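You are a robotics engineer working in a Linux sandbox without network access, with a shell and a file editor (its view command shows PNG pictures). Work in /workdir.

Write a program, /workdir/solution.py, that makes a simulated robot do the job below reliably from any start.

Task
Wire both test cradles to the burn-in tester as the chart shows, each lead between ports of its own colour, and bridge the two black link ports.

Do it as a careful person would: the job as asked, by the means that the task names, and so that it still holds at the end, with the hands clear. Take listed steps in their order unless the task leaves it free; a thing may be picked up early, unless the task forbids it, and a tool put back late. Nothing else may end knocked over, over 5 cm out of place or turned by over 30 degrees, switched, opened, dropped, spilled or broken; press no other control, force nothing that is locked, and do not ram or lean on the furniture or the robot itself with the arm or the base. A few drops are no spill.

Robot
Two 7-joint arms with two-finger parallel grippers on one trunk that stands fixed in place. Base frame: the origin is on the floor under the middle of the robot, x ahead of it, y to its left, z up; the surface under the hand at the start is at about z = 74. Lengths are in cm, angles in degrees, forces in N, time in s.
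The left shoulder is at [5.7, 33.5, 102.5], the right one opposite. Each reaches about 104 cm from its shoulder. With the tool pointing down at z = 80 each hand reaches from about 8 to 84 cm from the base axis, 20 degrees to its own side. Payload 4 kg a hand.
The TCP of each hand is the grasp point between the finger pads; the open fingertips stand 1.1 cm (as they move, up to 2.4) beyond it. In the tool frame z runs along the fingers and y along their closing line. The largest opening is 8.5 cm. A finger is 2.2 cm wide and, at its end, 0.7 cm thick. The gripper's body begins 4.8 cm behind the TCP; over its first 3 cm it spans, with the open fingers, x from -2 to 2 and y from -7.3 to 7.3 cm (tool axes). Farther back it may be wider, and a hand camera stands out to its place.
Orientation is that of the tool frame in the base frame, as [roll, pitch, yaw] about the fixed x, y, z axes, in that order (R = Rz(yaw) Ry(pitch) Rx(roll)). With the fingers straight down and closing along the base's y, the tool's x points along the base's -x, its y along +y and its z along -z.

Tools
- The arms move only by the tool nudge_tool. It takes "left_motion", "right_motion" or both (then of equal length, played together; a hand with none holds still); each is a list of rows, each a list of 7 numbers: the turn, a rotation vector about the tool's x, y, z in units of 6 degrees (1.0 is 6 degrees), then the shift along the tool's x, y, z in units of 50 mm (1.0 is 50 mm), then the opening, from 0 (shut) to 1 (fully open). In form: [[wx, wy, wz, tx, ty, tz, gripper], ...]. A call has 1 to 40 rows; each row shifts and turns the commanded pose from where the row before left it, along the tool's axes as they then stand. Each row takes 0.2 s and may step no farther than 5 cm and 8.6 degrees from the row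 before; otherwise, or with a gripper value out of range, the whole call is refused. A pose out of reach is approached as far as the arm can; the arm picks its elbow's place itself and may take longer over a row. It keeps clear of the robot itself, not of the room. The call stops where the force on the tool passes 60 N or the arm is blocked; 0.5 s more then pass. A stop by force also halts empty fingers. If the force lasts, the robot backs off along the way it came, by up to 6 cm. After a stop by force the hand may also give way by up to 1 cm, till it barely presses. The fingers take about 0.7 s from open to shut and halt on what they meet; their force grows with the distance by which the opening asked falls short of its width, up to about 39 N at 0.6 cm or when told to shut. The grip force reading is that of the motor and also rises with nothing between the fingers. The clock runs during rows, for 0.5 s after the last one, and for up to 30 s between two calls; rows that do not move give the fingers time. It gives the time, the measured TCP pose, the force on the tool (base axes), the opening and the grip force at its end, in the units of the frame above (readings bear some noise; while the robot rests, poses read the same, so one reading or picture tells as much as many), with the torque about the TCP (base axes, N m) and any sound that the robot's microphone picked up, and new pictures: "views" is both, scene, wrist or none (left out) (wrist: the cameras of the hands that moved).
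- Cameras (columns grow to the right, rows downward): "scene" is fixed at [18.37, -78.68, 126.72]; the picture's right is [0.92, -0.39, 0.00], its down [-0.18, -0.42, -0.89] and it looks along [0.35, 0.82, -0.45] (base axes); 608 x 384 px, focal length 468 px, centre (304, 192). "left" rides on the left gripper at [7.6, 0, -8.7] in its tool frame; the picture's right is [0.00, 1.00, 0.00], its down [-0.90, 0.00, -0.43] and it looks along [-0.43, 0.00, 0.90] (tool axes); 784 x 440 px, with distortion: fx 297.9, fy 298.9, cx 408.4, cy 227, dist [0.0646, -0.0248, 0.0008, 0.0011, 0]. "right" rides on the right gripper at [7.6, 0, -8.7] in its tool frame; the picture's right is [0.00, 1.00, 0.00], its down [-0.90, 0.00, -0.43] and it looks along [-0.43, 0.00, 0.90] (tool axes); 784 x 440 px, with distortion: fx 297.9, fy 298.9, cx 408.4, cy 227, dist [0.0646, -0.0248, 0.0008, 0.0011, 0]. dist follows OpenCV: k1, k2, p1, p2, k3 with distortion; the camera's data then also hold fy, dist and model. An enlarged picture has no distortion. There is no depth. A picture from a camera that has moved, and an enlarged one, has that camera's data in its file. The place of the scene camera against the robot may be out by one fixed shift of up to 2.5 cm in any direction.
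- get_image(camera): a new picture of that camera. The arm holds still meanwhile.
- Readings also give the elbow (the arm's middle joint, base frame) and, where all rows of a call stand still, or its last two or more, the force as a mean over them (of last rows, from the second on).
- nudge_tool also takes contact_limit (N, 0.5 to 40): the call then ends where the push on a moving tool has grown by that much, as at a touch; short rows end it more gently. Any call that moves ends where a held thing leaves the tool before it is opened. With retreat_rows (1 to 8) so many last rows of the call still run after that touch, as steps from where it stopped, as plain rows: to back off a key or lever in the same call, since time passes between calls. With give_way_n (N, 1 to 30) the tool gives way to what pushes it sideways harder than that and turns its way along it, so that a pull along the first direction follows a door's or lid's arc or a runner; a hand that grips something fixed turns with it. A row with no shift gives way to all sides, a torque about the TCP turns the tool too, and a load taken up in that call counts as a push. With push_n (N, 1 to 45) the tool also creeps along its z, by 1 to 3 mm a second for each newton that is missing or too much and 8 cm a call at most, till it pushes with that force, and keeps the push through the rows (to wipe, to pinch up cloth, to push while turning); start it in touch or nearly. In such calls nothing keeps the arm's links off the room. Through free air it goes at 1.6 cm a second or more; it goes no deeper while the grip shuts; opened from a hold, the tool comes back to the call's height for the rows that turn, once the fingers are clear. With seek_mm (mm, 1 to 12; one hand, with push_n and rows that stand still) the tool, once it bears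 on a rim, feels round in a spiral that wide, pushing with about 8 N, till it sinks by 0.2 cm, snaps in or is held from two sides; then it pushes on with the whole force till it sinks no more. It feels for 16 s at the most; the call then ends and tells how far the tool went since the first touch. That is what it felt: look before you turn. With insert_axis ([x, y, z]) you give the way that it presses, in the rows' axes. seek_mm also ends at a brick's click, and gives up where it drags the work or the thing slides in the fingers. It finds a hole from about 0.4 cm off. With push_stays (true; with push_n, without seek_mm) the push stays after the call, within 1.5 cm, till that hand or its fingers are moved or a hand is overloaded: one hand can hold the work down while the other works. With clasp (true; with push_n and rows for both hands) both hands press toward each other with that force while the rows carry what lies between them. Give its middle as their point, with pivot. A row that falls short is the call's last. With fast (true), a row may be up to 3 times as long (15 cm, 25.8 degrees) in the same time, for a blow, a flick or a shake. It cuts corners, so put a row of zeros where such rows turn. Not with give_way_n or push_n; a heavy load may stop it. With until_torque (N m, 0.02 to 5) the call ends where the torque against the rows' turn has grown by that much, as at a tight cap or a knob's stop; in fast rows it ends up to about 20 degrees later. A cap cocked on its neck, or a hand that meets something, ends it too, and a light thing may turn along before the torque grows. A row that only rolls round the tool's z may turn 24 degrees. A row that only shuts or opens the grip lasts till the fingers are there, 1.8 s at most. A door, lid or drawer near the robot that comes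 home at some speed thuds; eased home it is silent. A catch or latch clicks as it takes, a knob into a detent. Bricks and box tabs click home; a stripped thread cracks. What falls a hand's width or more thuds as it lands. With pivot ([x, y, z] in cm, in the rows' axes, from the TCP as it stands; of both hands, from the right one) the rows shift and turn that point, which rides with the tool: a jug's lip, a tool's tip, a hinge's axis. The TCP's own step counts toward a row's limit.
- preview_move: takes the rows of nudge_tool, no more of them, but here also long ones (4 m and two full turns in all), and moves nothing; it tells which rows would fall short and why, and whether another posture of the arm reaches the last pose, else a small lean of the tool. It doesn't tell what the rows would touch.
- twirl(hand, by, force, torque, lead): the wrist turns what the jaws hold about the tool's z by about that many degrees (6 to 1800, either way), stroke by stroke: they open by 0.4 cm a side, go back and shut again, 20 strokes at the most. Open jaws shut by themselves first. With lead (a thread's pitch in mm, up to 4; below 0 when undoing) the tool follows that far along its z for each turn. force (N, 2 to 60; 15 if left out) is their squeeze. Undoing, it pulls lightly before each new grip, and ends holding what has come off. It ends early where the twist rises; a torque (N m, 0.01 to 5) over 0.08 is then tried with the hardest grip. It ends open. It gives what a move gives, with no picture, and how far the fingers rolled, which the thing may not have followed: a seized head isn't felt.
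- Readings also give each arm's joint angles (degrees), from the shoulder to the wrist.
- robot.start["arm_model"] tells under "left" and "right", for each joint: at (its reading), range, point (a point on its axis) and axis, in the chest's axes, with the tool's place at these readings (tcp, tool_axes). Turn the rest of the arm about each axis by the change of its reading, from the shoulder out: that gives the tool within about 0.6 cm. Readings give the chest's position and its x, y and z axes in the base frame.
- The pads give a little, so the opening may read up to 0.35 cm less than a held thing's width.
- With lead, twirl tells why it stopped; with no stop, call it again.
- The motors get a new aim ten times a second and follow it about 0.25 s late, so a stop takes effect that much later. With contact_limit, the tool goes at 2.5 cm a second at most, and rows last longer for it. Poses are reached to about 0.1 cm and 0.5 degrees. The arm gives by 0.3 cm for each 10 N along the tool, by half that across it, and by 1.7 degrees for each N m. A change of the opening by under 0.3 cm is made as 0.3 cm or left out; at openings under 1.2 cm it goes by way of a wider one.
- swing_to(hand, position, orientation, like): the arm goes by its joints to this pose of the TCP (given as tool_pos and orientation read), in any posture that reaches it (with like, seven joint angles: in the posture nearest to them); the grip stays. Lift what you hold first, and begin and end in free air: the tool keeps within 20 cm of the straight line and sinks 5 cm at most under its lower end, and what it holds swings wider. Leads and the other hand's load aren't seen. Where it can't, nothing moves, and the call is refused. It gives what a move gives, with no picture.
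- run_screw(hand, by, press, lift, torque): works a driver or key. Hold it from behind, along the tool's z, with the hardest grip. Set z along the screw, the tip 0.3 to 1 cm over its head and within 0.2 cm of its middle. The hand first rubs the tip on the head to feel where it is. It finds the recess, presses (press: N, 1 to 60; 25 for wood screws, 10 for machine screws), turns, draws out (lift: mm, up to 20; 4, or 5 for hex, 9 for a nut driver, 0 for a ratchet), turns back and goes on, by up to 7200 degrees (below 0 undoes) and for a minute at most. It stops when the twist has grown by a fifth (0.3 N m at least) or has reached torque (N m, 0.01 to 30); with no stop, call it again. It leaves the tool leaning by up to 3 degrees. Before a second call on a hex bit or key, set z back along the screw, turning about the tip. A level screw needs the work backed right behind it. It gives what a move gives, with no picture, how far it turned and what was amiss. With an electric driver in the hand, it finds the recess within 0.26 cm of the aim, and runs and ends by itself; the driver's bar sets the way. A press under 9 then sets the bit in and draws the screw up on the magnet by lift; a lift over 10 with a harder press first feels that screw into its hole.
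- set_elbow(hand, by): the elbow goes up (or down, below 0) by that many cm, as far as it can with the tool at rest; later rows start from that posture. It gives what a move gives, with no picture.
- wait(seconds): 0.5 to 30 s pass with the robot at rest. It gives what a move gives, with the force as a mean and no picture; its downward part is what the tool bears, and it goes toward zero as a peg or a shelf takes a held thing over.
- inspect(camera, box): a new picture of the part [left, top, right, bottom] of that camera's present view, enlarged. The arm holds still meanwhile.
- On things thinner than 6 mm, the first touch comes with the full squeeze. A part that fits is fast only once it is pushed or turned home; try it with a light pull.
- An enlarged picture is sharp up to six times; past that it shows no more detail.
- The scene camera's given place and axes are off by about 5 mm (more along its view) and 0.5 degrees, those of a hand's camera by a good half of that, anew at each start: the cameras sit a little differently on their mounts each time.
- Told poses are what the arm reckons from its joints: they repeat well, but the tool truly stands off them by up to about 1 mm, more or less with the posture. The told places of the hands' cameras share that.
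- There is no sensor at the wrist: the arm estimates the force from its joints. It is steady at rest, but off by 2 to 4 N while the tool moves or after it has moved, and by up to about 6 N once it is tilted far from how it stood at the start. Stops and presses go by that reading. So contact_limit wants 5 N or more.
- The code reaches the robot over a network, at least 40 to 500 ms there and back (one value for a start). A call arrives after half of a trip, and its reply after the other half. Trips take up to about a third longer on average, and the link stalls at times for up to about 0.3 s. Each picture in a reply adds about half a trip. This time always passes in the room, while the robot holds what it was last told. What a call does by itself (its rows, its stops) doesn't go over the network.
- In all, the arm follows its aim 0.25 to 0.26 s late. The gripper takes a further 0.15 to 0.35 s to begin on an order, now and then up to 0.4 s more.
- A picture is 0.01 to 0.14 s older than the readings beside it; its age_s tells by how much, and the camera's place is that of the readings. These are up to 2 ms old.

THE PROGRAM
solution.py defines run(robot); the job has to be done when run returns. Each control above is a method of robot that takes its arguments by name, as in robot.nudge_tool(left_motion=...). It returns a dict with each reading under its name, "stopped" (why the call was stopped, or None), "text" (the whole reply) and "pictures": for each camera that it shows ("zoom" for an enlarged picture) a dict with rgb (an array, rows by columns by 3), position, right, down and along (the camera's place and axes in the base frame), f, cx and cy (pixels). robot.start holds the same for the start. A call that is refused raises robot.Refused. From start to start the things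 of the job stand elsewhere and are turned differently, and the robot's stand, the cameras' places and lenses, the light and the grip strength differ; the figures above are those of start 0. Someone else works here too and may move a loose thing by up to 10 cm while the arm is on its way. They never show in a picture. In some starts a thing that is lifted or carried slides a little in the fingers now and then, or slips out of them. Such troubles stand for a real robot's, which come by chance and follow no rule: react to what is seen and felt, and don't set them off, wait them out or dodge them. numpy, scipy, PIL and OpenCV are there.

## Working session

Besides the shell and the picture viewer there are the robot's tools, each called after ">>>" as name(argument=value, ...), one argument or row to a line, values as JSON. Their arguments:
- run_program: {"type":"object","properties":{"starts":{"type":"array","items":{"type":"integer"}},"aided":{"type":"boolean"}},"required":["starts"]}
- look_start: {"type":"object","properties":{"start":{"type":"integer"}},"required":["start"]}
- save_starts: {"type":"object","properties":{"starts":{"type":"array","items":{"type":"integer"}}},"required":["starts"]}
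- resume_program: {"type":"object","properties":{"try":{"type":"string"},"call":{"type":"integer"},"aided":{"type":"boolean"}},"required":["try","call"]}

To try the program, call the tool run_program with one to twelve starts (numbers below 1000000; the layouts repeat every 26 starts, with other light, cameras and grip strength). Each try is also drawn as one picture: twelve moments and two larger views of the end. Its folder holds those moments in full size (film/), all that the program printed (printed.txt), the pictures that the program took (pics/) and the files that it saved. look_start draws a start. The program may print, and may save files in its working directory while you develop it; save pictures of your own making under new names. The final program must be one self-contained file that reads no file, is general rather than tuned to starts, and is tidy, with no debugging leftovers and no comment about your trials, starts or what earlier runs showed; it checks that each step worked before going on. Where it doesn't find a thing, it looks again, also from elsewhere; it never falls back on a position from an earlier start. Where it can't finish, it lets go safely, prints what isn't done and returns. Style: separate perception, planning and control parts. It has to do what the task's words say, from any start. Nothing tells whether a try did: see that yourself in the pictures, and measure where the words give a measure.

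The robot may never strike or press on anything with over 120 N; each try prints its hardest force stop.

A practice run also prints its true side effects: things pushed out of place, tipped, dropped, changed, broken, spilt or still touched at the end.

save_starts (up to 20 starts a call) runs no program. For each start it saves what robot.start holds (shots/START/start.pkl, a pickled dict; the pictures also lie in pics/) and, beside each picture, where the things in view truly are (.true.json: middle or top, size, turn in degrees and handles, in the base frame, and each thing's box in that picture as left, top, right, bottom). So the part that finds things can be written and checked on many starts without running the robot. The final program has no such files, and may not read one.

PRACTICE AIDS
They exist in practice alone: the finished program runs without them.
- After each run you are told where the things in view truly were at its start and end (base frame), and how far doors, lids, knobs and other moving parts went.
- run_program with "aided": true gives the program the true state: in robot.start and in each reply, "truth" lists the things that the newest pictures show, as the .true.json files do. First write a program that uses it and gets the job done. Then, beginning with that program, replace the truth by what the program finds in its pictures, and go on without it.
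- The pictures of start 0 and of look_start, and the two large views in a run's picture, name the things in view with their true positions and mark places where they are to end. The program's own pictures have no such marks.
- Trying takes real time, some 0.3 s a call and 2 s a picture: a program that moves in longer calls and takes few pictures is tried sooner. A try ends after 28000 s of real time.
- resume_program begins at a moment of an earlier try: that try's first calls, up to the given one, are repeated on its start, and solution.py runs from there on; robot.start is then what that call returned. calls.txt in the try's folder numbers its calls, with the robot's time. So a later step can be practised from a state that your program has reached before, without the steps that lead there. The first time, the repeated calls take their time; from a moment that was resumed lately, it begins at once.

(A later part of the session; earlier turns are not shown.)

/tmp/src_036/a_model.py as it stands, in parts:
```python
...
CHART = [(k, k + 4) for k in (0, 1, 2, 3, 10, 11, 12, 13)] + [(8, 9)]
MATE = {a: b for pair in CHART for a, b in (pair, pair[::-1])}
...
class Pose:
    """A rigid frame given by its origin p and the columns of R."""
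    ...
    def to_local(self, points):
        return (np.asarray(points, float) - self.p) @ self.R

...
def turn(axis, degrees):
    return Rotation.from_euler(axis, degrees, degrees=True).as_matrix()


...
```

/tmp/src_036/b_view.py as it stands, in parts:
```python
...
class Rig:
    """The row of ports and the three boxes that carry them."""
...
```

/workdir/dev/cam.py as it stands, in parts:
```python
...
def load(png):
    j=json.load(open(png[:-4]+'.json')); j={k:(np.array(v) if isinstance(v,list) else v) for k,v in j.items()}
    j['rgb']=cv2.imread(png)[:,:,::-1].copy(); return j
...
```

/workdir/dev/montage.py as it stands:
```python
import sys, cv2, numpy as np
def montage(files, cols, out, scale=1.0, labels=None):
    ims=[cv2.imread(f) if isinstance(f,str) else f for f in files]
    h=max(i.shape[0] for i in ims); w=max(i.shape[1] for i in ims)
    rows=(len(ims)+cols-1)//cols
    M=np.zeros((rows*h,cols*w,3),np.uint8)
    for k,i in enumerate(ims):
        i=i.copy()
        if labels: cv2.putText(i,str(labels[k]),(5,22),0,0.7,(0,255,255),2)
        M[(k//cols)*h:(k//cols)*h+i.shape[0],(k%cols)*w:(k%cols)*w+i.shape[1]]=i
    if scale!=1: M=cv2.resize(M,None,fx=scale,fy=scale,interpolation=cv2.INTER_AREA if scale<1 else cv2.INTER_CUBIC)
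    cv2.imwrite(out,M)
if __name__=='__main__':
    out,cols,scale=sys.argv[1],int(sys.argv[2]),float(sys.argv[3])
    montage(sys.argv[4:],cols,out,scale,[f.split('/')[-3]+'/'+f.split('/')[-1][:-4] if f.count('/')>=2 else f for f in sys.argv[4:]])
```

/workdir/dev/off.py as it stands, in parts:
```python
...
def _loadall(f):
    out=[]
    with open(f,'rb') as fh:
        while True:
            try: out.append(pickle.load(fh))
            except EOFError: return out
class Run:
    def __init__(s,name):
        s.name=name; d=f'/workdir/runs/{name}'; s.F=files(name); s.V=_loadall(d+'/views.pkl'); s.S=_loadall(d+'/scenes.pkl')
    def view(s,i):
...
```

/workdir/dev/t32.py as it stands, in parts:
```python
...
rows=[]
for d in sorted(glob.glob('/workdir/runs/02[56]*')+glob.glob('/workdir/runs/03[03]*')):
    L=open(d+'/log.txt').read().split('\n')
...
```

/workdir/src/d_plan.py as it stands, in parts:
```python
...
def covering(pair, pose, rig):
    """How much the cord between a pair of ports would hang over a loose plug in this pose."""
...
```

```bash
cd /workdir/dev; python sum.py 036 | cut -c1-230; for d in ../runs/036*; do echo $d $(grep -c "snap" $d/log.txt) $(grep -c "pop" $d/log.txt) $(grep -c "thud" $d/log.txt); done
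```

```text
== 036_start162 L6 33 steps 14 slides t 1977.8 wall 93455 96575 All nine leads are plugged in.
  72 yel(57,22|30)>3 g0.0 SEEK-1.13
  242 red(63,-2|0)>14 g0.0 NOTE MOVE from 10 OUT (10, False)
  249 red(60,-24|-7)>10 g2.6 e[0.1,1.1] NOTE rock 20 -0.13 True
== 036_start163 L7 36 steps 14 slides t 2203.0 wall 93460 96617 All nine leads are plugged in.
  72 yel(55,27|47)>3 g1.3 e[-1.3,-1.4] rq0.98(0.57,-0.12) FAILED the plug was held back on the way
  88 blu(54,14|6)>5 g0.0 s96q0.52(-0.12,-0.0,-6.08) SEEK-0.42
  97 blu(67,20|-20)>(59,23) g1.5 TOW NOTE taut False 6.17 [3.0, 0.0, -1.3]
  103 blu(65,24|1)>1 g3.1 e[-0.6,1.0] FAILED the fingers came down on something
  110 blu(65,24|1)>1 g3.3 e[-0.0,3.0] FAILED the fingers came down on something
  182 gre(61,-25|0)>(58,-23) g0.0 NOTE taut False 1.97 [0.0, -0.3, -0.5]
  227 yel(63,-12|-19)>17 g0.0 SEEK-1.17
  254 red(55,-13|7)>10 g2.1 e[-0.7,-1.8] FAILED the plug slipped out
== 036_start165 L9 29 steps 9 slides t 1915.1 wall 93440 96426 All nine leads are plugged in.
  63 yel(57,27|0)>7 g0.0 s70q0.47(0.31,-0.36,-12.36) NOTE shallow FAILED the fingers did not shut on the plug alone
  72 yel(65,20|-7)>(58,17) g0.0 NOTE snag [58.18, 17.16, 85.37] [5.3, -0.6, -5.5]
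  78 yel(65,23|17)>(59,24) g0.1 FORCESTOP NOTE taut False 1.12 [-0.9, -0.7, -0.8]
  84 yel(59,32|54)>3 g1.5 e[1.1,0.4] s91q0.57(0.13,-0.17,3.16)
  93 yel(64,20|-22)>7 g1.0 SEEK-0.83
  191 blu(65,4|14)>15 g3.0 e[-1.1,-0.2] FAILED the fingers came down on something
  237 gre(60,-16|-52)>16 g0.5 NOSTEP 0 NOSTEP 0
== 036_start166 L10 34 steps 15 slides t 2014.9 wall 93442 96313 All nine leads are plugged in.
  138 yel(57,12|79)>3 g1.0 s145q0.42(0.6,-0.65,-12.13) NOTE shallow NOTE rock 20 -0.71 True
  156 bla(56,-13|-29)>9 g0.0 NOTE rock 20 -0.17 True
  206 red(54,-31|-57)>14 g0.0 SEEK-1.19
  224 yel(61,-24|-3)>17 g2.1 e[-0.5,1.0] s232q0.77(0.58,-0.58,-10.77) NOTE shallow FAILED the fingers did not shut on the plug alone
  239 yel(57,-32|-43)>17 g0.0 NOTE rock 20 -0.22 True
== 036_start180 L24 37 steps 16 slides t 2068.5 wall 93472 96582 All nine leads are plugged in.
  78 gre(60,42|33)>2 g0.0 NOTE rock 20 -0.25 True
  132 blu(54,22|113)>1 g2.1 e[-5.0,-2.1] FAILED the fingers did not shut on the plug alone
  139 blu(54,22|116)>1 g2.0 e[-3.1,-4.5] FAILED the fingers did not shut on the plug alone
  146 blu(52,21|138)>1 g1.1 e[-0.8,-0.8] rq0.51(-0.5,0.23) FAILED the fingers came down on something
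  153 blu(51,22|136)>1 g1.5 e[-0.8,-0.8] rq0.82(0.63,0.57) s160q0.62(-0.05,-0.08,5.62)
  162 bla(57,9|-7)>8 g0.0 SEEK-1.11
  293 gre(59,-26|-64)>16 g0.0 NOTE rock 20 -0.25 True
== 036_start186 L4 32 steps 14 slides t 2167.6 wall 93485 96460 All nine leads are plugged in.
  72 yel(59,19|47)>3 g1.2 SEEK-0.95
  114 red(56,30|39)>0 g0.1 SEEK-0.86
  132 blu(49,9|-39)>5 g0.4 SEEK-1.1
  209 yel(53,-11|-2)>13 g0.4 SEEK-0.94
  233 red(52,-18|-4)>10 g1.0 SEEK-1.08
== 036_start187 L5 32 steps 13 slides t 1862.5 wall 93457 96341 All nine leads are plugged in.
  48 red(60,29|22)>0 g0.0 SEEK-0.91
  93 yel(53,17|-9)>7 g2.1 e[-1.2,-1.5] NOTE rock 20 -0.47 True
  185 red(52,-18|12)>10 g1.3 e[-0.6,-1.9] s192q0.47(0.61,-0.6,-13.07) NOTE shallow FAILED the fingers did not shut on the plug alone
  215 red(60,-1|27)>10 g3.6 e[-0.6,-1.0] s223q0.72(0.64,-0.56,-9.05) NOTE shallow NOTE rock 20 -0.54 False NOTE rock 24 0.0 True
  263 gre(53,-32|-66)>16 g0.0 NOTE rock 20 -0.2 True
== 036_start190 L8 30 steps 11 slides t 1833.4 wall 93474 96386 All nine leads are plugged in.
  39 yel(61,15|-59)>7 g0.1 SEEK-0.88
  48 yel(65,27|-39)>3 g1.2 SEEK-0.91
  75 blu(59,12|-1)>1 g3.0 e[2.1,3.5] SEEK-1.4
  164 yel(63,-17|-23)>17 g2.6 SEEK-1.04
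  182 red(67,-15|-6)>(60,-10) g1.1 TOW NOTE snag [56.1, -9.62, 84.55] [3.9, -0.8, -4.9]
  206 blu(65,-7|7)>15 g2.4 e[-1.1,0.4] FAILED the fingers came down on something
  231 blu(61,-9|-40)>15 g1.0 e[0.7,0.9] SEEK-1.03
== 036_start194 L12 41 steps 20 slides t 2281.4 wall 93438 96857 All nine leads are plugged in.
  215 yel(55,-10|-1)>13 g0.0 SEEK-1.06
  224 yel(58,-16|-21)>17 g0.0 SEEK-1.0
  251 red(50,-21|0)>14 g2.0 e[-0.9,1.7] FAILED the plug slipped out
  264 red(52,-16|-1)>10 g1.7 e[1.0,0.5] SEEK-1.05
  282 gre(54,-36|-22)>16 g0.0 s290q0.47(0.58,-0.58,-12.29) NOTE shallow NOTE rock 20 -0.76 True
  291 gre(63,-24|0)>12 g0.0 NOTE MOVE from 16 SEEK-1.03 OUT (16, False)
  298 gre(63,-8|0)>16 g0.0 NOTE MOVE from 12 s304q0.57(0.24,-0.38,-11.46) OUT (12, False)
== 036_start195 L13 32 steps 14 slides t 1808.8 wall 93439 96183 All nine leads are plugged in.
  111 yel(58,21|-43)>7 g1.2 e[-0.8,-0.8] rq1.0(-0.44,0.57)
  120 yel(67,27|36)>3 g3.0 NOTE LEAN -12 NOTE shallow NOTE rock 20 -0.19 True
== 036_start196 L14 34 steps 13 slides t 2168.5 wall 93466 96774 All nine leads are plugged in.
  48 bla(65,14|-19)>8 g0.0 SEEK-1.04
  63 yel(61,26|1)>7 g0.0 SEEK-1.04
  99 red(57,31|0)>4 g2.0 e[-1.0,1.7] SEEK-0.85
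  132 blu(68,36|0)>5 g0.0 r6 NOTE MOVE from 1 NOTE rock 20 -0.35 True OUT (1, False)
  139 blu(61,11|-28)>1 g1.9 e[1.7,1.0] rq0.0(0.0,0.0) FAILED the plug is not where it was
  146 blu(61,10|-47)>1 g2.8 e[-3.0,-2.8] rq0.0(0.0,0.0) FAILED the plug is not where it was
  153 blu(63,13|-24)>1 g5.7 e[-1.1,-0.1] rq1.0(0.21,-0.64)
  248 blu(54,1|-24)>11 g0.0 SEEK-1.0
== 036_start222 L14 47 steps 22 slides t 3171.5 wall 93478 97954 All nine leads are plugged in.
  138 blu(68,36|0)>5 g0.0 NOTE MOVE from 1 s144q0.62(0.44,-0.36,-7.65) OUT (1, False)
  145 blu(68,20|0)>1 g0.0 NOTE MOVE from 5 OUT (5, False)
  158 blu(68,36|0)>5 g0.0 NOTE MOVE from 1 s164q0.57(0.51,-0.38,1.29) NOTE rock 20 0.58 False FAILED the fingers did not shut on the plug alone OUT (1, False)
  171 blu(67,22|-21)>(61,21) g3.2 e[-0.7,-1.8] TOW NOTE snag [54.09, 23.05, 87.13] [7.5, 1.5, -8.9]
  204 blu(68,20|0)>1 g0.0 NOTE MOVE from 5 OUT (5, False)
  211 blu(68,36|0)>5 g0.0 NOTE MOVE from 1 OUT (1, False)
  295 yel(62,-2|12)>17 g0.0 SEEK-0.96
  304 blu(55,1|-26)>11 g0.0 nohole
  322 gre(59,-24|-64)>16 g0.0 NOSTEP 0 NOSTEP 0 NOSTEP 0
  349 blu(68,-0|0)>15 g0.0 NOTE MOVE from 11 NOTE rock 20 0.01 True OUT (11, False)
  356 blu(47,-18|-115)>11 g0.0 nohole
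  371 blu(67,8|-34)>(58,9) g3.5 e[1.5,1.3] TOW NOTE taut True 8.36 [6.4, 1.5, -1.4]
  377 blu(60,8|-39)>1 g1.9 e[-1.1,-0.4] NOTE rock 20 -0.33 True
../runs/036_start162 19 1 0
../runs/036_start163 18 0 0
../runs/036_start165 18 0 0
../runs/036_start166 18 0 0
../runs/036_start180 18 0 0
../runs/036_start186 18 0 0
../runs/036_start187 18 0 0
../runs/036_start190 18 0 0
../runs/036_start194 20 2 0
../runs/036_start195 18 0 0
../runs/036_start196 19 1 0
../runs/036_start222 24 6 0
```

```bash
cd /workdir/runs/036_start165; n=$(grep -n "passed its limit" log.txt | head -1 | cut -d: -f1); sed -n "$((n-28)),$((n+5))p" log.txt | grep -v "^   mv l t .* {} \[.*w 8" | cut -c1-330
```

```text
STEP yellow [65.35, 20.39, 75.39] -7 port None cost -1.09 0.04 open 0.0 tip 1.97 entry None place [57.52, 17.08, 74.64] tow False rank 0


   mv l t 461.1 6 {} [65.54, 20.33, 87.42] [-179.9, -0.3, 173.1] F [-1.2, 0.3, -1.2] w 0.0 j7 147.5 []
   mv l t 466.0 9 {'contact_limit': 9.0} [65.61, 20.4, 78.61] [-179.7, 0.1, 173.1] F [-0.7, 0.3, 0.5] w 0.0 j7 144.2 []
   mv l t 467.1 2 {'contact_limit': 9.0} [65.62, 20.34, 78.41] [179.8, 0.3, 172.6] F [-1.2, -0.9, 0.4] w 0.0 j7 144.2 []
   mv l t 473.4 28 {'push_n': 8, 'contact_limit': 18.0} [58.44, 17.33, 76.35] [179.9, 0.6, 173.2] F [6.2, 2.3, 8.3] w 0.0 j7 130.8 []
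   mv l t 474.4 2 {} [58.03, 17.09, 76.74] [-179.9, -0.1, 172.8] F [2.1, -0.3, -0.3] w 0.0 j7 131.5 []
   mv l t 479.0 19 {'contact_limit': 9.0} [58.18, 17.16, 85.37] [-179.9, 0.4, 172.9] F [4.1, -0.1, -3.5] w 0.0 j7 135.5 ["stopped in row 10 (left hand): the force on the tool changed by as much as was asked; the commanded pose now lies on the row's line, as far along as the tool got"]
   mv l t 480.6 5 {} [58.29, 17.2, 86.62] [-180.0, 0.7, 173.1] F [9.4, -0.7, -9.0] w 0.0 j7 135.7 []
NOTE snag [58.18, 17.16, 85.37] [5.3, -0.6, -5.5]
   mv l t 484.3 9 {'contact_limit': 9.0} [63.8, 16.38, 83.59] [-180.0, -0.5, 173.0] F [-1.1, -0.1, 0.2] w 0.0 j7 142.2 []
   mv l t 489.8 12 {'contact_limit': 9.0} [63.83, 16.36, 95.51] [-179.9, -0.4, 172.5] F [-0.7, -0.2, -0.4] w 0.0 j7 147.5 []
SCENE 78 cpu 6.12 wall 94164 blu(60.1,8.6,0.7|0 q0.96) blu(59.2,4.6,0.7|3 q0.92) gre(59.4,47.1,0.7|0 q0.97) gre(58.5,43.1,0.7|-1 q0.91) yel(59.3,32.2,0.8|54 q0.88) yel(65.1,23.0,1.1|17 q0.83) yel(64.3,-0.3,0.7|-13 q0.82 single)
OUT
  plan cpu 1.23 1194
STEP yellow [65.09, 23.01, 75.14] 17 port None cost -1.26 0.14 open 0.0 tip 1.74 entry None place [59.24, 24.35, 74.64] tow False rank 0


   mv l t 511.1 7 {} [65.28, 22.95, 87.37] [179.9, -0.1, 152.1] F [0.0, 0.4, -0.9] w 0.0 j7 169.0 []
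   mv l t 516.2 9 {'contact_limit': 9.0} [65.34, 23.16, 78.57] [-180.0, 0.3, 152.1] F [-1.0, 0.0, 0.8] w 0.0 j7 166.1 []
   mv l t 517.2 2 {'contact_limit': 9.0} [65.3, 23.07, 78.14] [180.0, -0.2, 152.1] F [-0.1, 1.4, 0.9] w 0.0 j7 166.1 []
   mv l t 520.0 22 {'push_n': 8, 'contact_limit': 18.0} [64.24, 23.26, 77.63] [180.0, 0.0, 152.2] F [-0.4, 1.4, 3.0] w 0.0 j7 164.5 ['stops so far: 1, the hardest at 70 N', 'stopped in row 11 (left hand): the force on the tool passed its limit at 70 N (the readings are from after the stop); the commanded pose is now the measured
   mv l t 521.1 2 {} [64.28, 23.19, 78.59] [180.0, 0.0, 152.2] F [-0.9, -0.7, -0.8] w 0.0 j7 164.9 ['stops so far: 1, the hardest at 70 N']
NOTE taut False 1.12 [-0.9, -0.7, -0.8]
   mv l t 521.9 1 {'contact_limit': 9.0} [64.66, 23.25, 78.57] [180.0, -0.1, 152.2] F [-0.4, 0.4, -1.0] w 0.0 j7 165.6 ['stops so far: 1, the hardest at 70 N']
   mv l t 529.4 17 {'contact_limit': 9.0} [64.61, 23.19, 95.46] [180.0, 0.0, 152.2] F [-0.7, 0.2, -0.1] w 0.0 j7 172.4 ['stops so far: 1, the hardest at 70 N']
```

View /workdir/runs/036_start222/film.png

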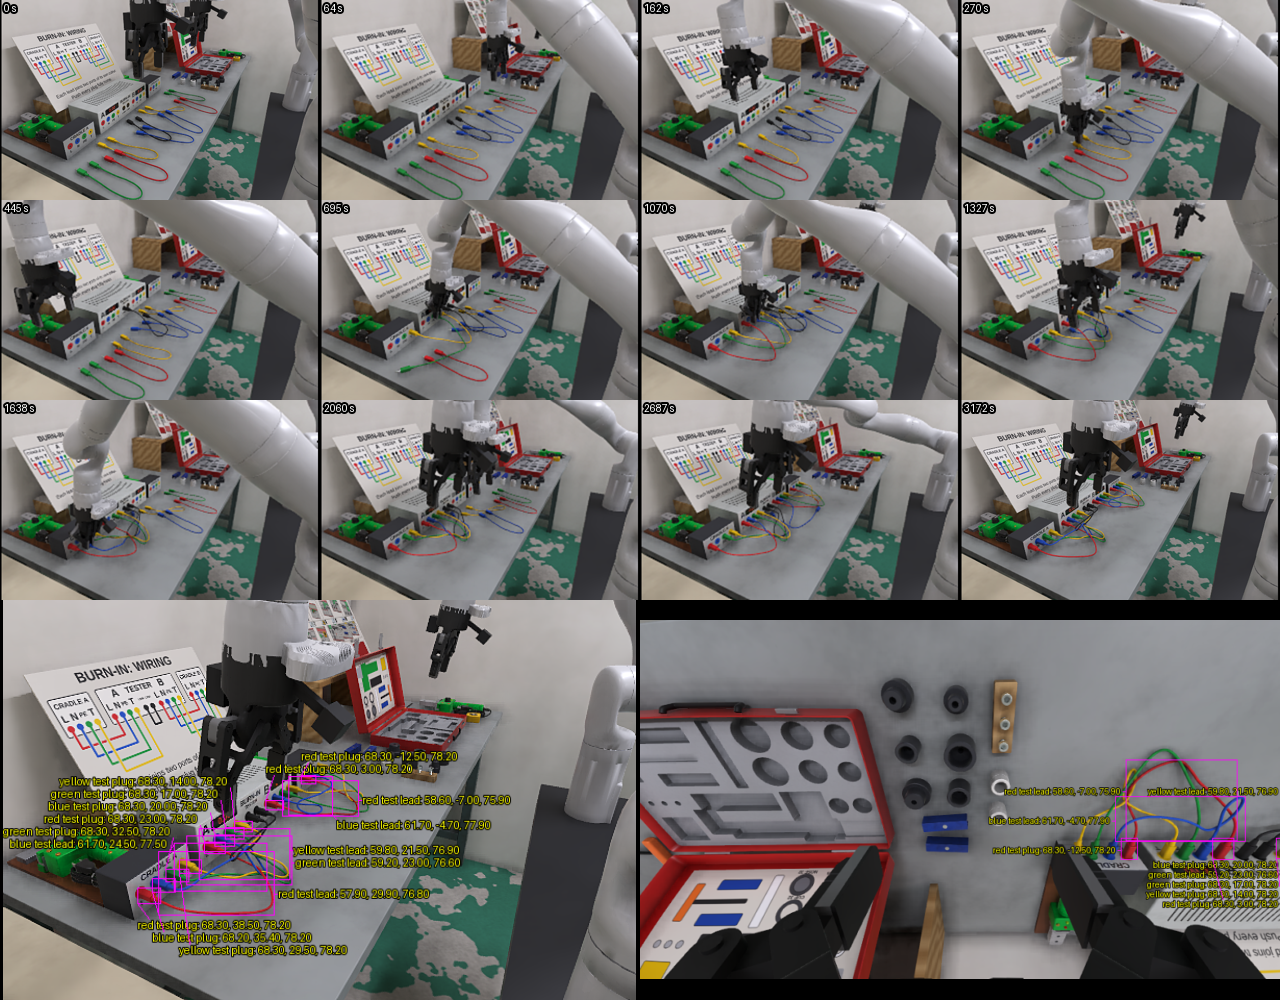

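```bash
cd /workdir/dev; cat off.py; cat > t34.py <<'EOF'
from off import *
import re
seen={}
for d in sorted(glob.glob('/workdir/runs/02[56]*')+glob.glob('/workdir/runs/03[06]*')):
    L=int(d.split('start')[-1])%26
    if L in seen: continue
    S=pickle.load(open(d+'/scenes.pkl','rb')); rig=Rig(S[1])
    l=[l for l in open(d+'/log.txt') if l.startswith('SCENE')][0]
    P=[(float(m[1]),float(m[2]),int(m[4])) for m in re.finditer(r'bla\((\S+?),(\S+?),(\S+?)\|(\S+) q',l)]
    out=[]
    for x,y,yaw in P:
        pose=Pose([x,y,74.65],turn('z',yaw)); loc=rig.frame.to_local(pose.p)
        out.append('(%.1f,%.1f|%d) cover %.1f'%(loc[0],loc[1],yaw,sum(covering(p,pose,rig) for p in CHART[:8])))
    order=[m[1][:3] for m in re.finditer(r'STEP (\w+) .*? port (\d+)',open(d+'/log.txt').read())]
    seen[L]=(out,order.index('bla'))
for L in sorted(seen): print(L,*seen[L])
print(np.round(rig.frame.to_local(rig.ports)[:,1],1))
EOF
python t34.py
```

```text
import sys,glob,json,os,time
sys.path.insert(0,'/workdir/dev')
import cam as _cam
from montage import montage
LOG=lambda *a:None; _n=[0]
for _f in sorted(glob.glob('/workdir/src/*.py')): exec(compile(open(_f).read(),_f,'exec'))
np.set_printoptions(precision=2,suppress=True,linewidth=160)
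def files(run): return [f for f in sorted(glob.glob(f'/workdir/runs/{run}/pics/*.png'),key=lambda f:(int(f.split('/')[-1].split('_')[0]),f)) if '/000_' not in f]
_a=np.radians(25.53)
MOUNT=Pose([7.6,0,-8.69],np.array([[0,1,0],[-np.cos(_a),0,-np.sin(_a)],[-np.sin(_a),0,np.cos(_a)]]).T)
def mkview(f,camera,opening=8.5):
    p=_cam.load(f); told=Pose(p['position'],np.column_stack([p['right'],p['down'],p['along']]))
    return View(p,camera,told@MOUNT.inverse(),opening)
PAL=np.zeros((256,3),np.uint8); PAL[0]=(200,200,200); PAL[1]=(0,0,255);PAL[2]=(255,0,0);PAL[3]=(0,180,0);PAL[4]=(0,220,255);PAL[5]=(0,0,0);PAL[9]=(255,0,255)
def bgr(v): return np.ascontiguousarray((v.rgb*140).clip(0,255).astype(np.uint8)[:,:,::-1])
def calib006(s):
    F=files(f'006_start{s}'); cams={'left':Camera(),'right':Camera()}
    rig0=find_rig(mkview(F[0],cams['left'])); out={}
    for h,o in(('left',1),('right',12)):
        if h=='right': mkview(F[20],cams[h])
        vs=[mkview(f,cams[h]) for f in F[o:o+7]]
        e,rig,sup=calibrate(vs,rig0); cams[h].mount_error=e
        out[h]=(cams[h],rig,sup,F[o:o+11])
    return out
def draw_scene(sc,rig,low,high,clutter=None,res=12):
    W,H=int((high[1]-low[1])*res),int((high[0]-low[0])*res); im=np.full((H,W,3),225,np.uint8)
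    px=lambda P:np.column_stack([(high[1]-P[:,1])*res,(high[0]-P[:,0])*res]).astype(int)
    P=sc.cords[np.argsort(sc.cords[:,2])]
    if clutter is not None:
        for q in px(clutter): cv2.circle(im,tuple(q),2,(200,120,200),-1)
    for q,p in zip(px(P),P):
        c=cv2.applyColorMap(np.uint8([[np.clip((p[2]-rig.table)/5*255,0,255)]]),cv2.COLORMAP_JET)[0,0]
        cv2.rectangle(im,tuple(q-1),tuple(q+1),tuple(map(int,c)),-1)
    for q in px(rig.ports): cv2.circle(im,tuple(q),3,(0,0,0),1)
    for p in sc.plugs:
        o=px(p.pose.to_world([[1.4,.65,0],[1.4,0,0],[3,0,0],[1.4,0,0],[1.4,-.65,0],[-1.4,-.65,0],[-1.4,.65,0]])); cv2.polylines(im,[o.astype(np.int32)],True,(255,0,255),1)
        if p.partner is not None: cv2.line(im,*map(tuple,px(np.array([p.pose.p,p.partner.pose.p]))),(255,200,0),1)
    return im
import pickle
def _loadall(f):
    out=[]
    with open(f,'rb') as fh:
        while True:
            try: out.append(pickle.load(fh))
            except EOFError: return out
class Run:
    def __init__(s,name):
        s.name=name; d=f'/workdir/runs/{name}'; s.F=files(name); s.V=_loadall(d+'/views.pkl'); s.S=_loadall(d+'/scenes.pkl')
    def view(s,i):
        _,e,tc,p,R,o=s.V[i]; v=View(_cam.load(s.F[i]),Camera(e,tc),Pose(p,R),o); v.index=i; return v
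    def args(s,first):
        idx,ports,low,high,plugged=next(x for x in s.S if x[0][0]==first)
        return [s.view(i) for i in idx],Rig(ports),low,high,plugged
def topview(v,rig,yc,hw=22,res=11,z=0.6,xr=(-32,4)):
    xs=rig.frame.p[0]+np.arange(xr[1],xr[0],-1/res); ys=np.arange(yc+hw,yc-hw,-1/res)
    X,Y=np.meshgrid(xs,ys,indexing='ij')
    return np.ascontiguousarray(sample(bgr(v),v.project(np.stack([X,Y,np.full_like(X,rig.table+z)],-1))))
0 ['(-11.6,2.7|0) cover 0.0', '(-12.4,-1.3|0) cover 0.0'] 4
1 ['(-13.9,2.4|-1) cover 0.0', '(-14.8,-1.6|-1) cover 0.0'] 5
2 ['(-11.8,2.7|4) cover 0.0', '(-12.3,-1.3|4) cover 0.0'] 4
3 ['(-10.3,2.4|-1) cover 0.0', '(-11.2,-1.6|-1) cover 0.0'] 0
4 ['(-7.3,4.9|2) cover 2.8', '(-8.0,0.9|0) cover 0.0'] 8
5 ['(-10.9,2.3|6) cover 0.0', '(-11.6,-1.7|2) cover 0.0'] 4
6 ['(-5.7,4.2|19) cover 3.5', '(-6.3,8.2|19) cover 5.9'] 0
7 ['(-7.1,4.6|5) cover 2.8', '(-7.5,0.6|5) cover 0.0'] 0
8 ['(-9.8,2.0|0) cover 0.0', '(-10.6,-2.0|0) cover 0.0'] 4
9 ['(-9.8,2.7|1) cover 0.1', '(-10.8,-1.3|-4) cover 0.0'] 4
10 ['(-6.6,-2.0|4) cover 0.1', '(-7.1,-6.1|3) cover 3.7'] 6
11 ['(-11.0,2.0|0) cover 0.0', '(-11.8,-2.0|0) cover 0.0'] 4
12 ['(-9.9,1.9|0) cover 0.0', '(-10.7,-2.1|0) cover 0.0'] 6
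13 ['(-6.9,2.8|5) cover 0.5', '(-7.3,-1.2|5) cover 0.0'] 0
14 ['(-6.8,1.1|-15) cover 0.0', '(-5.0,4.8|-15) cover 3.2'] 0
15 ['(-10.0,2.0|0) cover 0.0', '(-10.8,-2.0|0) cover 0.0'] 4
16 ['(-6.7,2.6|-13) cover 0.2', '(-5.1,6.3|-12) cover 4.2'] 0
17 ['(-13.2,2.0|-4) cover 0.0', '(-14.3,-1.9|-4) cover 0.0'] 4
18 ['(-10.3,1.5|-4) cover 0.0', '(-11.4,-2.4|-4) cover 0.0'] 0
19 ['(-9.8,2.2|0) cover 0.0', '(-10.6,-1.9|0) cover 0.0'] 4
20 ['(-11.4,1.1|-13) cover 0.0', '(-13.2,-2.6|-12) cover 0.0'] 4
21 ['(-7.9,1.6|4) cover 0.0', '(-8.5,-2.5|3) cover 0.1'] 0
22 ['(-6.0,3.7|13) cover 2.4', '(-5.9,-0.4|12) cover 0.0'] 4
23 ['(-5.9,1.5|-18) cover 0.0', '(-8.0,-2.1|-18) cover 0.3'] 8
24 ['(-12.5,-2.1|1) cover 0.0', '(-11.8,1.9|1) cover 0.0'] 8
25 ['(-15.1,-1.0|2) cover 0.0', '(-14.5,3.0|2) cover 0.0'] 4
[ 30.   27.   24.   21.   14.5  11.5   8.5   5.5   1.5  -1.5  -5.5  -8.5 -11.5 -14.5 -21.  -24.  -27.  -30. ]
```

```bash
cd /workdir/dev; cat t29.py; grep -E "^(SCENE (282|291|298|305)|STEP green)" ../runs/036_start194/log.txt | tail -9 | cut -c1-260; echo;  grep -E "^(SCENE (233|242|249))" -A4 ../runs/036_start162/log.txt | grep -E "^(SCENE|STEP)" | cut -c1-260; echo; grep -E "^(SCENE (1[2-9][0-9]|2[0-2][0-9]))" -A4 ../runs/036_start222/log.txt | grep -E "^(SCENE|STEP)" | cut -c1-200; cat t25.py
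```

```text
from off import *
from off import _loadall
# t29.py run:first ... : best steps of each kind
for a in sys.argv[1:]:
    n,i=a.split(':'); R=Run(n); args=R.args(int(i)); sc=read_scene(*args); rig=args[1]
    _,clutter,home,hand=next(p for p in _loadall(f'/workdir/runs/{n}/plans.pkl') if p[0]==int(i)+6)
    steps=Planner(rig,clutter,hand).steps(sc,home); print(a,' '.join('%s(%.1f,%.1f|%d)'%(COLOUR_NAME[p.colour][:3],*p.pose.p[:2],p.pose.yaw) for p in sc.loose)); seen=set()
    for s in steps:
        k=(s.plug,s.port,s.grasp.tow is None)
        if k in seen or s.plug.colour!=steps[0].plug.colour: continue
        seen.add(k); print('   ',COLOUR_NAME[s.plug.colour],s.plug.pose.p[:2],'port',s.port,'cost %.1f g %.1f'%(s.cost,s.grasp.cost),'open',s.grasp.opening,'lean %d'%np.degrees(np.arcsin(s.grasp.tool.R[2,1])),'entry',s.grasp.entry,'place',s.place.p[:2],'TOW' if s.grasp.tow is not None else '')
        if len(seen)>3: break
STEP green [54.1, -35.56, 74.69] -22 port 16 cost 0.87 0.0 open 2.6 tip 0.15 entry None place [52.25, -34.8, 74.65] tow False rank 0
SCENE 291 cpu 18.71 wall 96440 gre(61.7,-23.2,0.7|-18 q0.80)
STEP green [63.06, -23.54, 78.22] 0 port 12 cost -5.5 0.0 open 1.9 tip 3.26 entry None place [54.56, -23.53, 74.65] tow False rank 0
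SCENE 298 cpu 14.33 wall 96533 gre(62.1,-21.9,0.8|-36 q0.88)
STEP green [63.13, -8.04, 78.22] 0 port 16 cost -5.5 0.0 open 1.9 tip 3.26 entry None place [54.63, -8.04, 74.65] tow False rank 0
SCENE 305 cpu 12.63 wall 96612 gre(61.6,-22.9,0.7|-17 q0.74)
STEP green [61.65, -22.86, 74.73] -17 port None cost -4.43 1.51 open 0.0 tip 0.37 entry None place [58.93, -19.92, 74.65] tow True rank 0
STEP green [61.37, -19.82, 74.71] -4 port None cost -5.9 1.44 open 0.0 tip 0.37 entry None place [56.37, -16.5, 74.65] tow True rank 0
STEP green [57.85, -16.43, 74.7] 21 port 12 cost -12.27 1.73 open 2.6 tip 0.15 entry [-0.73, 1.86, 0.0] place [57.12, -14.56, 74.65] tow False rank 0

SCENE 233 cpu 38.83 wall 95948 red(54.3,-16.0,0.7|8 q0.97) red(54.3,-20.6,0.7|7 q0.84) gre(54.3,-31.4,0.7|-5 q1.00) gre(54.8,-26.0,0.7|-2 q0.95)
STEP red [54.29, -16.01, 74.75] 9 port 10 cost 0.0 0.0 open 2.6 tip 0.15 entry None place [52.32, -16.32, 74.65] tow False rank 0
SCENE 242 cpu 12.56 wall 96066 red(62.0,-23.7,0.8|-35 q0.76) gre(54.3,-31.4,0.8|-5 q0.99) gre(54.8,-26.0,0.7|-2 q0.91)
STEP red [63.08, -2.0, 78.22] 0 port 14 cost -5.5 0.0 open 1.9 tip 3.26 entry None place [54.58, -2.0, 74.65] tow False rank 0
SCENE 249 cpu 54.43 wall 96153 red(60.2,-24.5,0.7|-7 q0.86) gre(54.3,-31.4,0.8|-5 q0.99) gre(54.8,-26.0,0.7|-2 q0.93)
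STEP red [60.19, -24.46, 74.71] -7 port 10 cost -11.36 2.64 open 2.6 tip 0.15 entry [0.15, 1.19, 0.0] place [60.34, -23.27, 74.65] tow False rank 0

SCENE 123 cpu 15.05 wall 94693 blu(56.0,2.5,0.7|-16 q0.97) blu(54.1,-1.1,0.7|-17 q0.96) blu(59.3,17.1,0.8|23 q0.90) blu(59.0,12.4,0.8|-3 q0.81) yel(64.0,-0.4,0.7|0 q0.91) yel(64.9,3.6,0.7|-1 q0.84)
STEP blue [59.33, 17.05, 74.83] 23 port 1 cost 0.77 2.66 open 2.6 tip 0.15 entry [0.5, 4.17, 0.0] place [59.83, 21.22, 74.65] tow False rank 0
SCENE 132 cpu 7.17 wall 94813 blu(54.1,-1.1,0.8|-16 q0.96) blu(56.0,2.5,0.8|-16 q0.96) blu(66.8,10.6,1.1|-25 q0.83) yel(64.0,-0.4,0.8|0 q0.91) yel(64.9,3.6,0.8|-2 q0.87)
STEP blue [66.83, 10.55, 75.12] -25 port None cost -5.91 3.23 open 0.0 tip 0.37 entry [-1.3, -1.52, 0.0] place [58.35, 9.89, 74.65] tow True rank 0
SCENE 138 cpu 31.74 wall 94869 blu(56.0,2.5,0.8|-17 q0.95) blu(54.1,-1.1,0.8|-17 q0.94) blu(67.0,9.6,1.0|-32 q0.82) yel(64.0,-0.4,0.8|0 q0.90) yel(64.8,3.6,0.8|-2 q0.90)
STEP blue [68.07, 35.55, 78.22] 0 port 5 cost -5.5 0.0 open 1.9 tip 3.26 entry None place [59.57, 35.56, 74.65] tow False rank 0
SCENE 145 cpu 11.01 wall 94994 blu(54.1,-1.2,0.7|-16 q0.97) blu(56.0,2.5,0.8|-16 q0.96) blu(66.3,8.9,0.8|-4 q0.80) yel(64.0,-0.4,0.7|0 q0.92) yel(64.9,3.6,0.7|-1 q0.83)
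STEP blue [68.12, 20.06, 78.22] 0 port 1 cost -5.5 0.0 open 1.9 tip 3.26 entry None place [59.62, 20.06, 74.65] tow False rank 0
SCENE 152 cpu 23.77 wall 95091 blu(54.1,-1.1,0.8|-16 q0.95) blu(56.0,2.5,0.8|-16 q0.95) blu(67.1,8.5,1.0|-36 q0.77) yel(64.0,-0.4,0.7|-1 q0.91) yel(64.9,3.6,0.8|-2 q0.90)
STEP blue [67.05, 8.48, 75.01] -37 port None cost -4.54 3.87 open 0.0 tip 0.37 entry [-3.29, -2.61, 0.0] place [58.61, 9.46, 74.65] tow True rank 0
SCENE 158 cpu 23.74 wall 95167 blu(56.0,2.5,0.8|-17 q0.96) blu(54.1,-1.1,0.7|-17 q0.95) blu(67.4,7.7,0.8|-46 q0.71) yel(64.9,3.6,0.7|-2 q0.92) yel(64.0,-0.4,0.8|0 q0.91)
STEP blue [68.11, 35.55, 78.22] 0 port 5 cost -5.5 0.0 open 1.9 tip 3.26 entry None place [59.61, 35.56, 74.65] tow False rank 0
SCENE 165 cpu 39.1 wall 95306 blu(56.0,2.5,0.8|-16 q0.96) blu(54.1,-1.1,0.8|-17 q0.96) blu(66.8,20.7,1.0|-26 q0.94) blu(67.5,7.5,0.8|-48 q0.73) yel(64.0,-0.4,0.8|0 q0.92) yel(64.8,3.6,0.8|-2 q0.89)
STEP blue [66.8, 20.69, 75.04] -27 port None cost 1.15 2.33 open 0.0 tip 1.99 entry None place [60.81, 20.32, 74.65] tow False rank 0
SCENE 171 cpu 21.43 wall 95400 blu(54.1,-1.1,0.8|-16 q0.96) blu(56.0,2.5,0.8|-17 q0.96) blu(66.7,21.6,1.0|-21 q0.82) blu(67.5,7.5,0.8|-48 q0.73) yel(64.0,-0.4,0.8|0 q0.91) yel(64.9,3.6,0.7|-2 q0.89)
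STEP blue [66.72, 21.62, 74.99] -21 port None cost 2.05 3.24 open 0.0 tip 0.37 entry [-0.72, -1.87, 0.0] place [60.79, 20.7, 74.65] tow True rank 0
SCENE 177 cpu 26.59 wall 95526 blu(54.1,-1.1,0.7|-16 q0.96) blu(56.0,2.5,0.8|-17 q0.94) blu(62.2,27.6,1.1|23 q0.91) blu(67.5,7.7,0.7|-49 q0.73) yel(64.0,-0.4,0.8|0 q0.90) yel(64.9,3.6,0.7|-2 q0.85)
STEP blue [62.23, 27.62, 75.13] 23 port None cost 0.71 1.83 open 0.0 tip 1.72 entry [1.25, -1.56, 0.0] place [59.01, 29.99, 74.65] tow False rank 0
SCENE 183 cpu 9.19 wall 95622 blu(54.1,-1.1,0.7|-16 q0.93) blu(56.0,2.5,0.8|-16 q0.93) blu(62.8,31.6,0.8|40 q0.90) blu(67.2,7.1,0.8|-40 q0.76) yel(64.9,3.6,0.8|-1 q0.91) yel(64.0,-0.4,0.7|0 q0.91)
STEP blue [62.79, 31.57, 74.77] 40 port None cost -0.23 2.57 open 0.0 tip 1.27 entry [-1.27, 2.72, 0.0] place [57.15, 33.61, 74.65] tow False rank 0
SCENE 189 cpu 26.16 wall 95688 blu(54.1,-1.1,0.7|-16 q0.96) blu(60.2,32.1,0.8|50 q0.95) blu(56.0,2.5,0.8|-17 q0.94) blu(67.1,7.1,0.7|-39 q0.76) yel(64.0,-0.4,0.7|0 q0.92) yel(64.9,3.6,0.7|-2 q0.88)
STEP blue [60.23, 32.13, 74.76] 50 port 5 cost 0.28 0.92 open 2.6 tip 0.15 entry [-0.92, 0.77, 0.0] place [59.31, 32.9, 74.65] tow False rank 0
SCENE 198 cpu 31.82 wall 95814 blu(56.0,2.5,0.8|-16 q0.96) blu(54.1,-1.1,0.7|-16 q0.94) blu(67.0,7.2,0.7|-32 q0.65) yel(64.0,-0.4,0.8|0 q0.91) yel(64.8,3.6,0.8|-2 q0.89)
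STEP blue [66.98, 7.15, 74.7] -33 port None cost -5.79 3.67 open 0.0 tip 0.37 entry [-3.11, -2.82, 0.0] place [58.49, 7.58, 74.65] tow True rank 0
SCENE 204 cpu 7.58 wall 95893 blu(56.0,2.5,0.8|-16 q0.95) blu(54.1,-1.1,0.7|-16 q0.93) blu(66.8,7.6,0.8|-34 q0.69) yel(64.0,-0.4,0.8|0 q0.91) yel(64.9,3.6,0.8|-2 q0.87)
STEP blue [68.08, 20.06, 78.22] 0 port 1 cost -5.5 0.0 open 1.9 tip 3.26 entry None place [59.58, 20.06, 74.65] tow False rank 0
SCENE 211 cpu 12.06 wall 95989 blu(56.0,2.5,0.8|-16 q0.96) blu(54.1,-1.1,0.8|-17 q0.96) blu(67.0,7.4,0.9|-49 q0.82) yel(64.8,3.6,0.8|-1 q0.92) yel(64.0,-0.4,0.8|0 q0.92)
STEP blue [68.07, 35.55, 78.22] 0 port 5 cost -5.5 0.0 open 1.9 tip 3.26 entry None place [59.57, 35.56, 74.65] tow False rank 0
SCENE 218 cpu 10.39 wall 96084 blu(56.0,2.5,0.7|-16 q0.96) blu(54.1,-1.1,0.7|-17 q0.96) blu(66.6,7.4,0.8|-36 q0.79) yel(64.0,-0.4,0.8|0 q0.92) yel(64.9,3.6,0.7|-2 q0.88)
STEP blue [66.63, 7.36, 74.83] -37 port None cost -5.27 3.32 open 0.0 tip 0.37 entry [-1.56, -1.25, 0.0] place [58.19, 8.31, 74.65] tow True rank 0
from off import *
# t25.py run:first:x:y ... : top view round a point from the nearest view
ims=[];lab=[]
for a in sys.argv[1:]:
    n,i,x,y=a.split(':'); R=Run(n); i=int(i); idx,ports,low,high,_=min(R.S,key=lambda s:abs(s[0][0]-i)); rig=Rig(ports); x,y=float(x),float(y)
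    vs=[R.view(j) for j in idx]; v=best_views(vs,np.array([x,y,75.0]))[0]
    ims.append(topview(v,rig,y,13,14,0.8,(x-rig.frame.p[0]-13,x-rig.frame.p[0]+9))); lab.append(f'{n[9:]}:{idx[0]}')
montage(ims,5,'/workdir/view/m1.png',1,lab)
```

```bash
cd /workdir/dev; python t25.py 036_start194:276:57:-26 036_start194:282:57:-26 036_start194:291:57:-22 036_start194:298:57:-22 036_start194:311:57:-22 036_start222:21:60:14 036_start222:123:60:14 036_start222:132:60:14 036_start222:145:60:14 036_start222:218:60:14; grep -E "^(SCENE (27|28)[0-9])" -A4 ../runs/036_start194/log.txt | grep -E "^(SCENE|STEP)" | cut -c1-200
```

```text
SCENE 273 cpu 12.38 wall 96232 red(53.1,-21.7,0.8|-49 q0.90) gre(54.1,-35.6,0.7|-22 q0.99) gre(57.7,-23.5,0.6|14 q0.85)
STEP red [53.1, -21.71, 74.77] -50 port 14 cost -13.14 0.86 open 2.6 tip 0.15 entry [-0.22, 1.18, 0.0] place [52.89, -20.53, 74.65] tow False rank 0
SCENE 282 cpu 34.16 wall 96322 gre(54.1,-35.6,0.7|-22 q0.98) gre(57.7,-23.5,0.6|15 q0.89)
STEP green [54.1, -35.56, 74.69] -22 port 16 cost 0.87 0.0 open 2.6 tip 0.15 entry None place [52.25, -34.8, 74.65] tow False rank 0
```

View /workdir/view/m1.png

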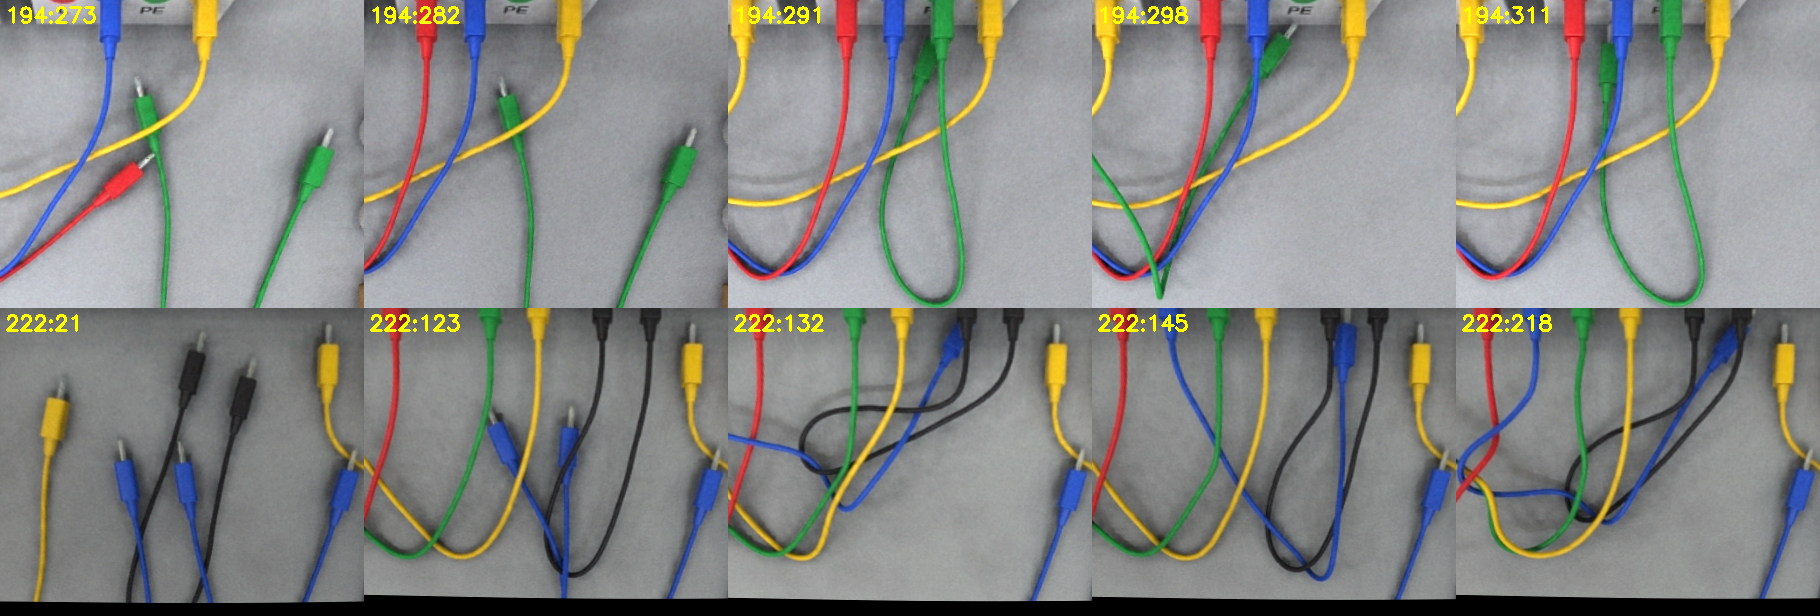

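```bash
cd /workdir/dev; cat > t35.py <<'EOF'
from off import *
from off import _loadall
import re
rows=[]
def plugs(l): return [(m[1],float(m[2]),float(m[3]),float(m[4]),int(m[5]),float(m[6]),bool(m[7])) for m in re.finditer(r'(\w{3})\((\S+?),(\S+?),(\S+?)\|(\S+) q([\d.]+)( single)?\)',l)]
for d in sorted(glob.glob('/workdir/runs/02[0-6]*')+glob.glob('/workdir/runs/03[06]*')+glob.glob('/workdir/runs/03[7-9]*')+glob.glob('/workdir/runs/04*')):
    if not os.path.exists(d+'/scenes.pkl'): continue
    S={s[0][0]:s for s in _loadall(d+'/scenes.pkl')}
    L=[l for l in open(d+'/log.txt') if l.startswith(('SCENE','STEP','FAILED','NOTE MOVE'))]
    done=set()
    for k,l in enumerate(L):
        m=re.match(r'STEP (\w+) \[(.*?), (.*?), (.*?)\] (\S+) port (\d+) cost (\S+)',l)
        if not m or k+1>=len(L) or not L[k+1].startswith('SCENE'): continue
        port=int(m[6]); first=MATE[port] not in done; done.add(port)
        if not first or float(m[4])>77: continue
        rig=Rig(S[int(L[k-1].split()[1])][1]); c=m[1][:3]; f=np.array([float(m[2]),float(m[3])])
        B=[p for p in plugs(L[k-1]) if p[0]==c and np.hypot(*(np.array(p[1:3])-f))>0.5]
        if not B: continue
        s=min(B,key=lambda p:np.hypot(*(np.array(p[1:3])-f)))
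        A=[p for p in plugs(L[k+1]) if p[0]==c and all(np.hypot(p[1]-q[1],p[2]-q[2])>1.5 for q in B if q is not s)]
        if not A or s[6]: continue
        a=min(A,key=lambda p:np.hypot(p[1]-s[1],p[2]-s[2]))
        if np.hypot(a[1]-s[1],a[2]-s[2])>16: continue
        P=rig.ports[port]
        rows.append((f[0]-P[0],f[1]-P[1],float(m[5]),s[1]-P[0],s[2]-P[1],s[4],a[1]-P[0],a[2]-P[1],a[4],port,len(done),int(d.split('/')[-1][:3]),int(d.split('start')[-1]),int(L[k-1].split()[1])))
np.save('/tmp/second.npy',np.array(rows)); print(len(rows))
EOF
python t35.py; cat > t36.py <<'EOF'
import numpy as np
np.set_printoptions(precision=2,suppress=True,linewidth=160)
D=np.load('/tmp/second.npy'); fx,fy,fa,sx,sy,sa,ax,ay,aa=D.T[:9]
side=np.sign(sy-fy); ap=abs(sy-fy)
adv=ax-sx; lat=(ay-sy)*side
old=np.minimum(3.3+0.2*-sx-0.18*abs(fy)-0.34*ap,-sx-3)
print('old rms adv',np.sqrt(np.mean((adv-old)**2)),'lat',np.sqrt(np.mean((lat-2)**2)),'std',adv.std(),lat.std())
from scipy.optimize import least_squares
F={'1':np.ones(len(D)),'fd':-fx,'sd':-sx,'ap':ap,'trav':abs(fy),'sep':side*sy,'asep':abs(sy),'sa':side*sa,'fa':side*fa,'ssa':np.sin(np.radians(side*sa)),'csa':np.cos(np.radians(sa)),'cfa':np.cos(np.radians(fa)),'sfa':np.sin(np.radians(side*fa))}
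import itertools
for name,y,cap in(('adv',adv,True),('lat',lat,False)):
  for n in(2,3,4,5):
    res=[]
    for ks in itertools.combinations([k for k in F if k!='1'],n):
        X=np.column_stack([F[k] for k in('1',)+ks]); w=np.linalg.lstsq(X,y,rcond=None)[0]
        if cap: w=least_squares(lambda w:np.minimum(X@w,-sx-2.7)-y,w).x
        p=np.minimum(X@w,-sx-2.7) if cap else X@w
        res.append((np.sqrt(np.mean((p-y)**2)),ks,w))
    for r in sorted(res,key=lambda r:r[0])[:2]: print(name,'%.2f'%r[0],r[1],r[2])
print('near panel after',(ax>-4.5).sum(),'of',len(D),'predicted old',((sx+old)[ax>-4.5]).round(1))
EOF
python t36.py
```

```text
434
old rms adv 2.182334305230475 lat 2.7069504327122966 std 2.5766592819537286 2.475316710187186
adv 1.96 ('trav', 'asep') [ 4.49  0.23 -0.34]
adv 1.98 ('trav', 'sep') [ 4.34  0.18 -0.29]
adv 1.93 ('trav', 'asep', 'fa') [ 4.53  0.27 -0.37 -0.02]
adv 1.94 ('trav', 'asep', 'sfa') [ 4.52  0.26 -0.36 -1.08]
adv 1.92 ('trav', 'sep', 'asep', 'fa') [ 4.66  0.29  0.5  -0.89 -0.02]
adv 1.92 ('trav', 'sep', 'asep', 'sfa') [ 4.65  0.28  0.48 -0.87 -1.01]
adv 1.91 ('sd', 'trav', 'sep', 'asep', 'fa') [ 3.99  0.06  0.28  0.48 -0.86 -0.02]
adv 1.91 ('trav', 'sep', 'asep', 'sa', 'fa') [ 4.69  0.31  0.54 -0.96  0.02 -0.03]
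lat 1.61 ('sd', 'asep') [ 1.01  0.21 -0.18]
lat 1.63 ('sd', 'sep') [ 0.72  0.22 -0.18]
lat 1.60 ('sd', 'asep', 'csa') [-0.82  0.21 -0.18  1.84]
lat 1.61 ('sd', 'asep', 'sfa') [ 1.22  0.19 -0.18  0.54]
lat 1.59 ('sd', 'asep', 'csa', 'sfa') [-0.85  0.18 -0.18  2.15  0.71]
lat 1.59 ('sd', 'asep', 'ssa', 'csa') [-1.2   0.19 -0.18  0.7   2.38]
lat 1.58 ('sd', 'asep', 'fa', 'csa', 'sfa') [-0.86  0.19 -0.18 -0.04  2.12  3.06]
lat 1.59 ('sd', 'asep', 'sa', 'ssa', 'csa') [-0.93  0.2  -0.18 -0.06  4.22  2.05]
near panel after 37 of 434 predicted old [ -8.7  -3.6  -7.6  -3.3 -10.3  -6.8  -7.9  -8.6  -3.8 -11.1  -7.1  -6.8  -8.4  -5.8  -9.6  -8.8  -8.6  -5.2  -9.2  -7.   -8.2  -9.7 -11.2  -6.1  -9.5  -8.9
 -10.6  -7.3  -6.9  -3.8  -7.6  -8.6  -6.4  -8.4  -7.9 -10.  -10.6]
```

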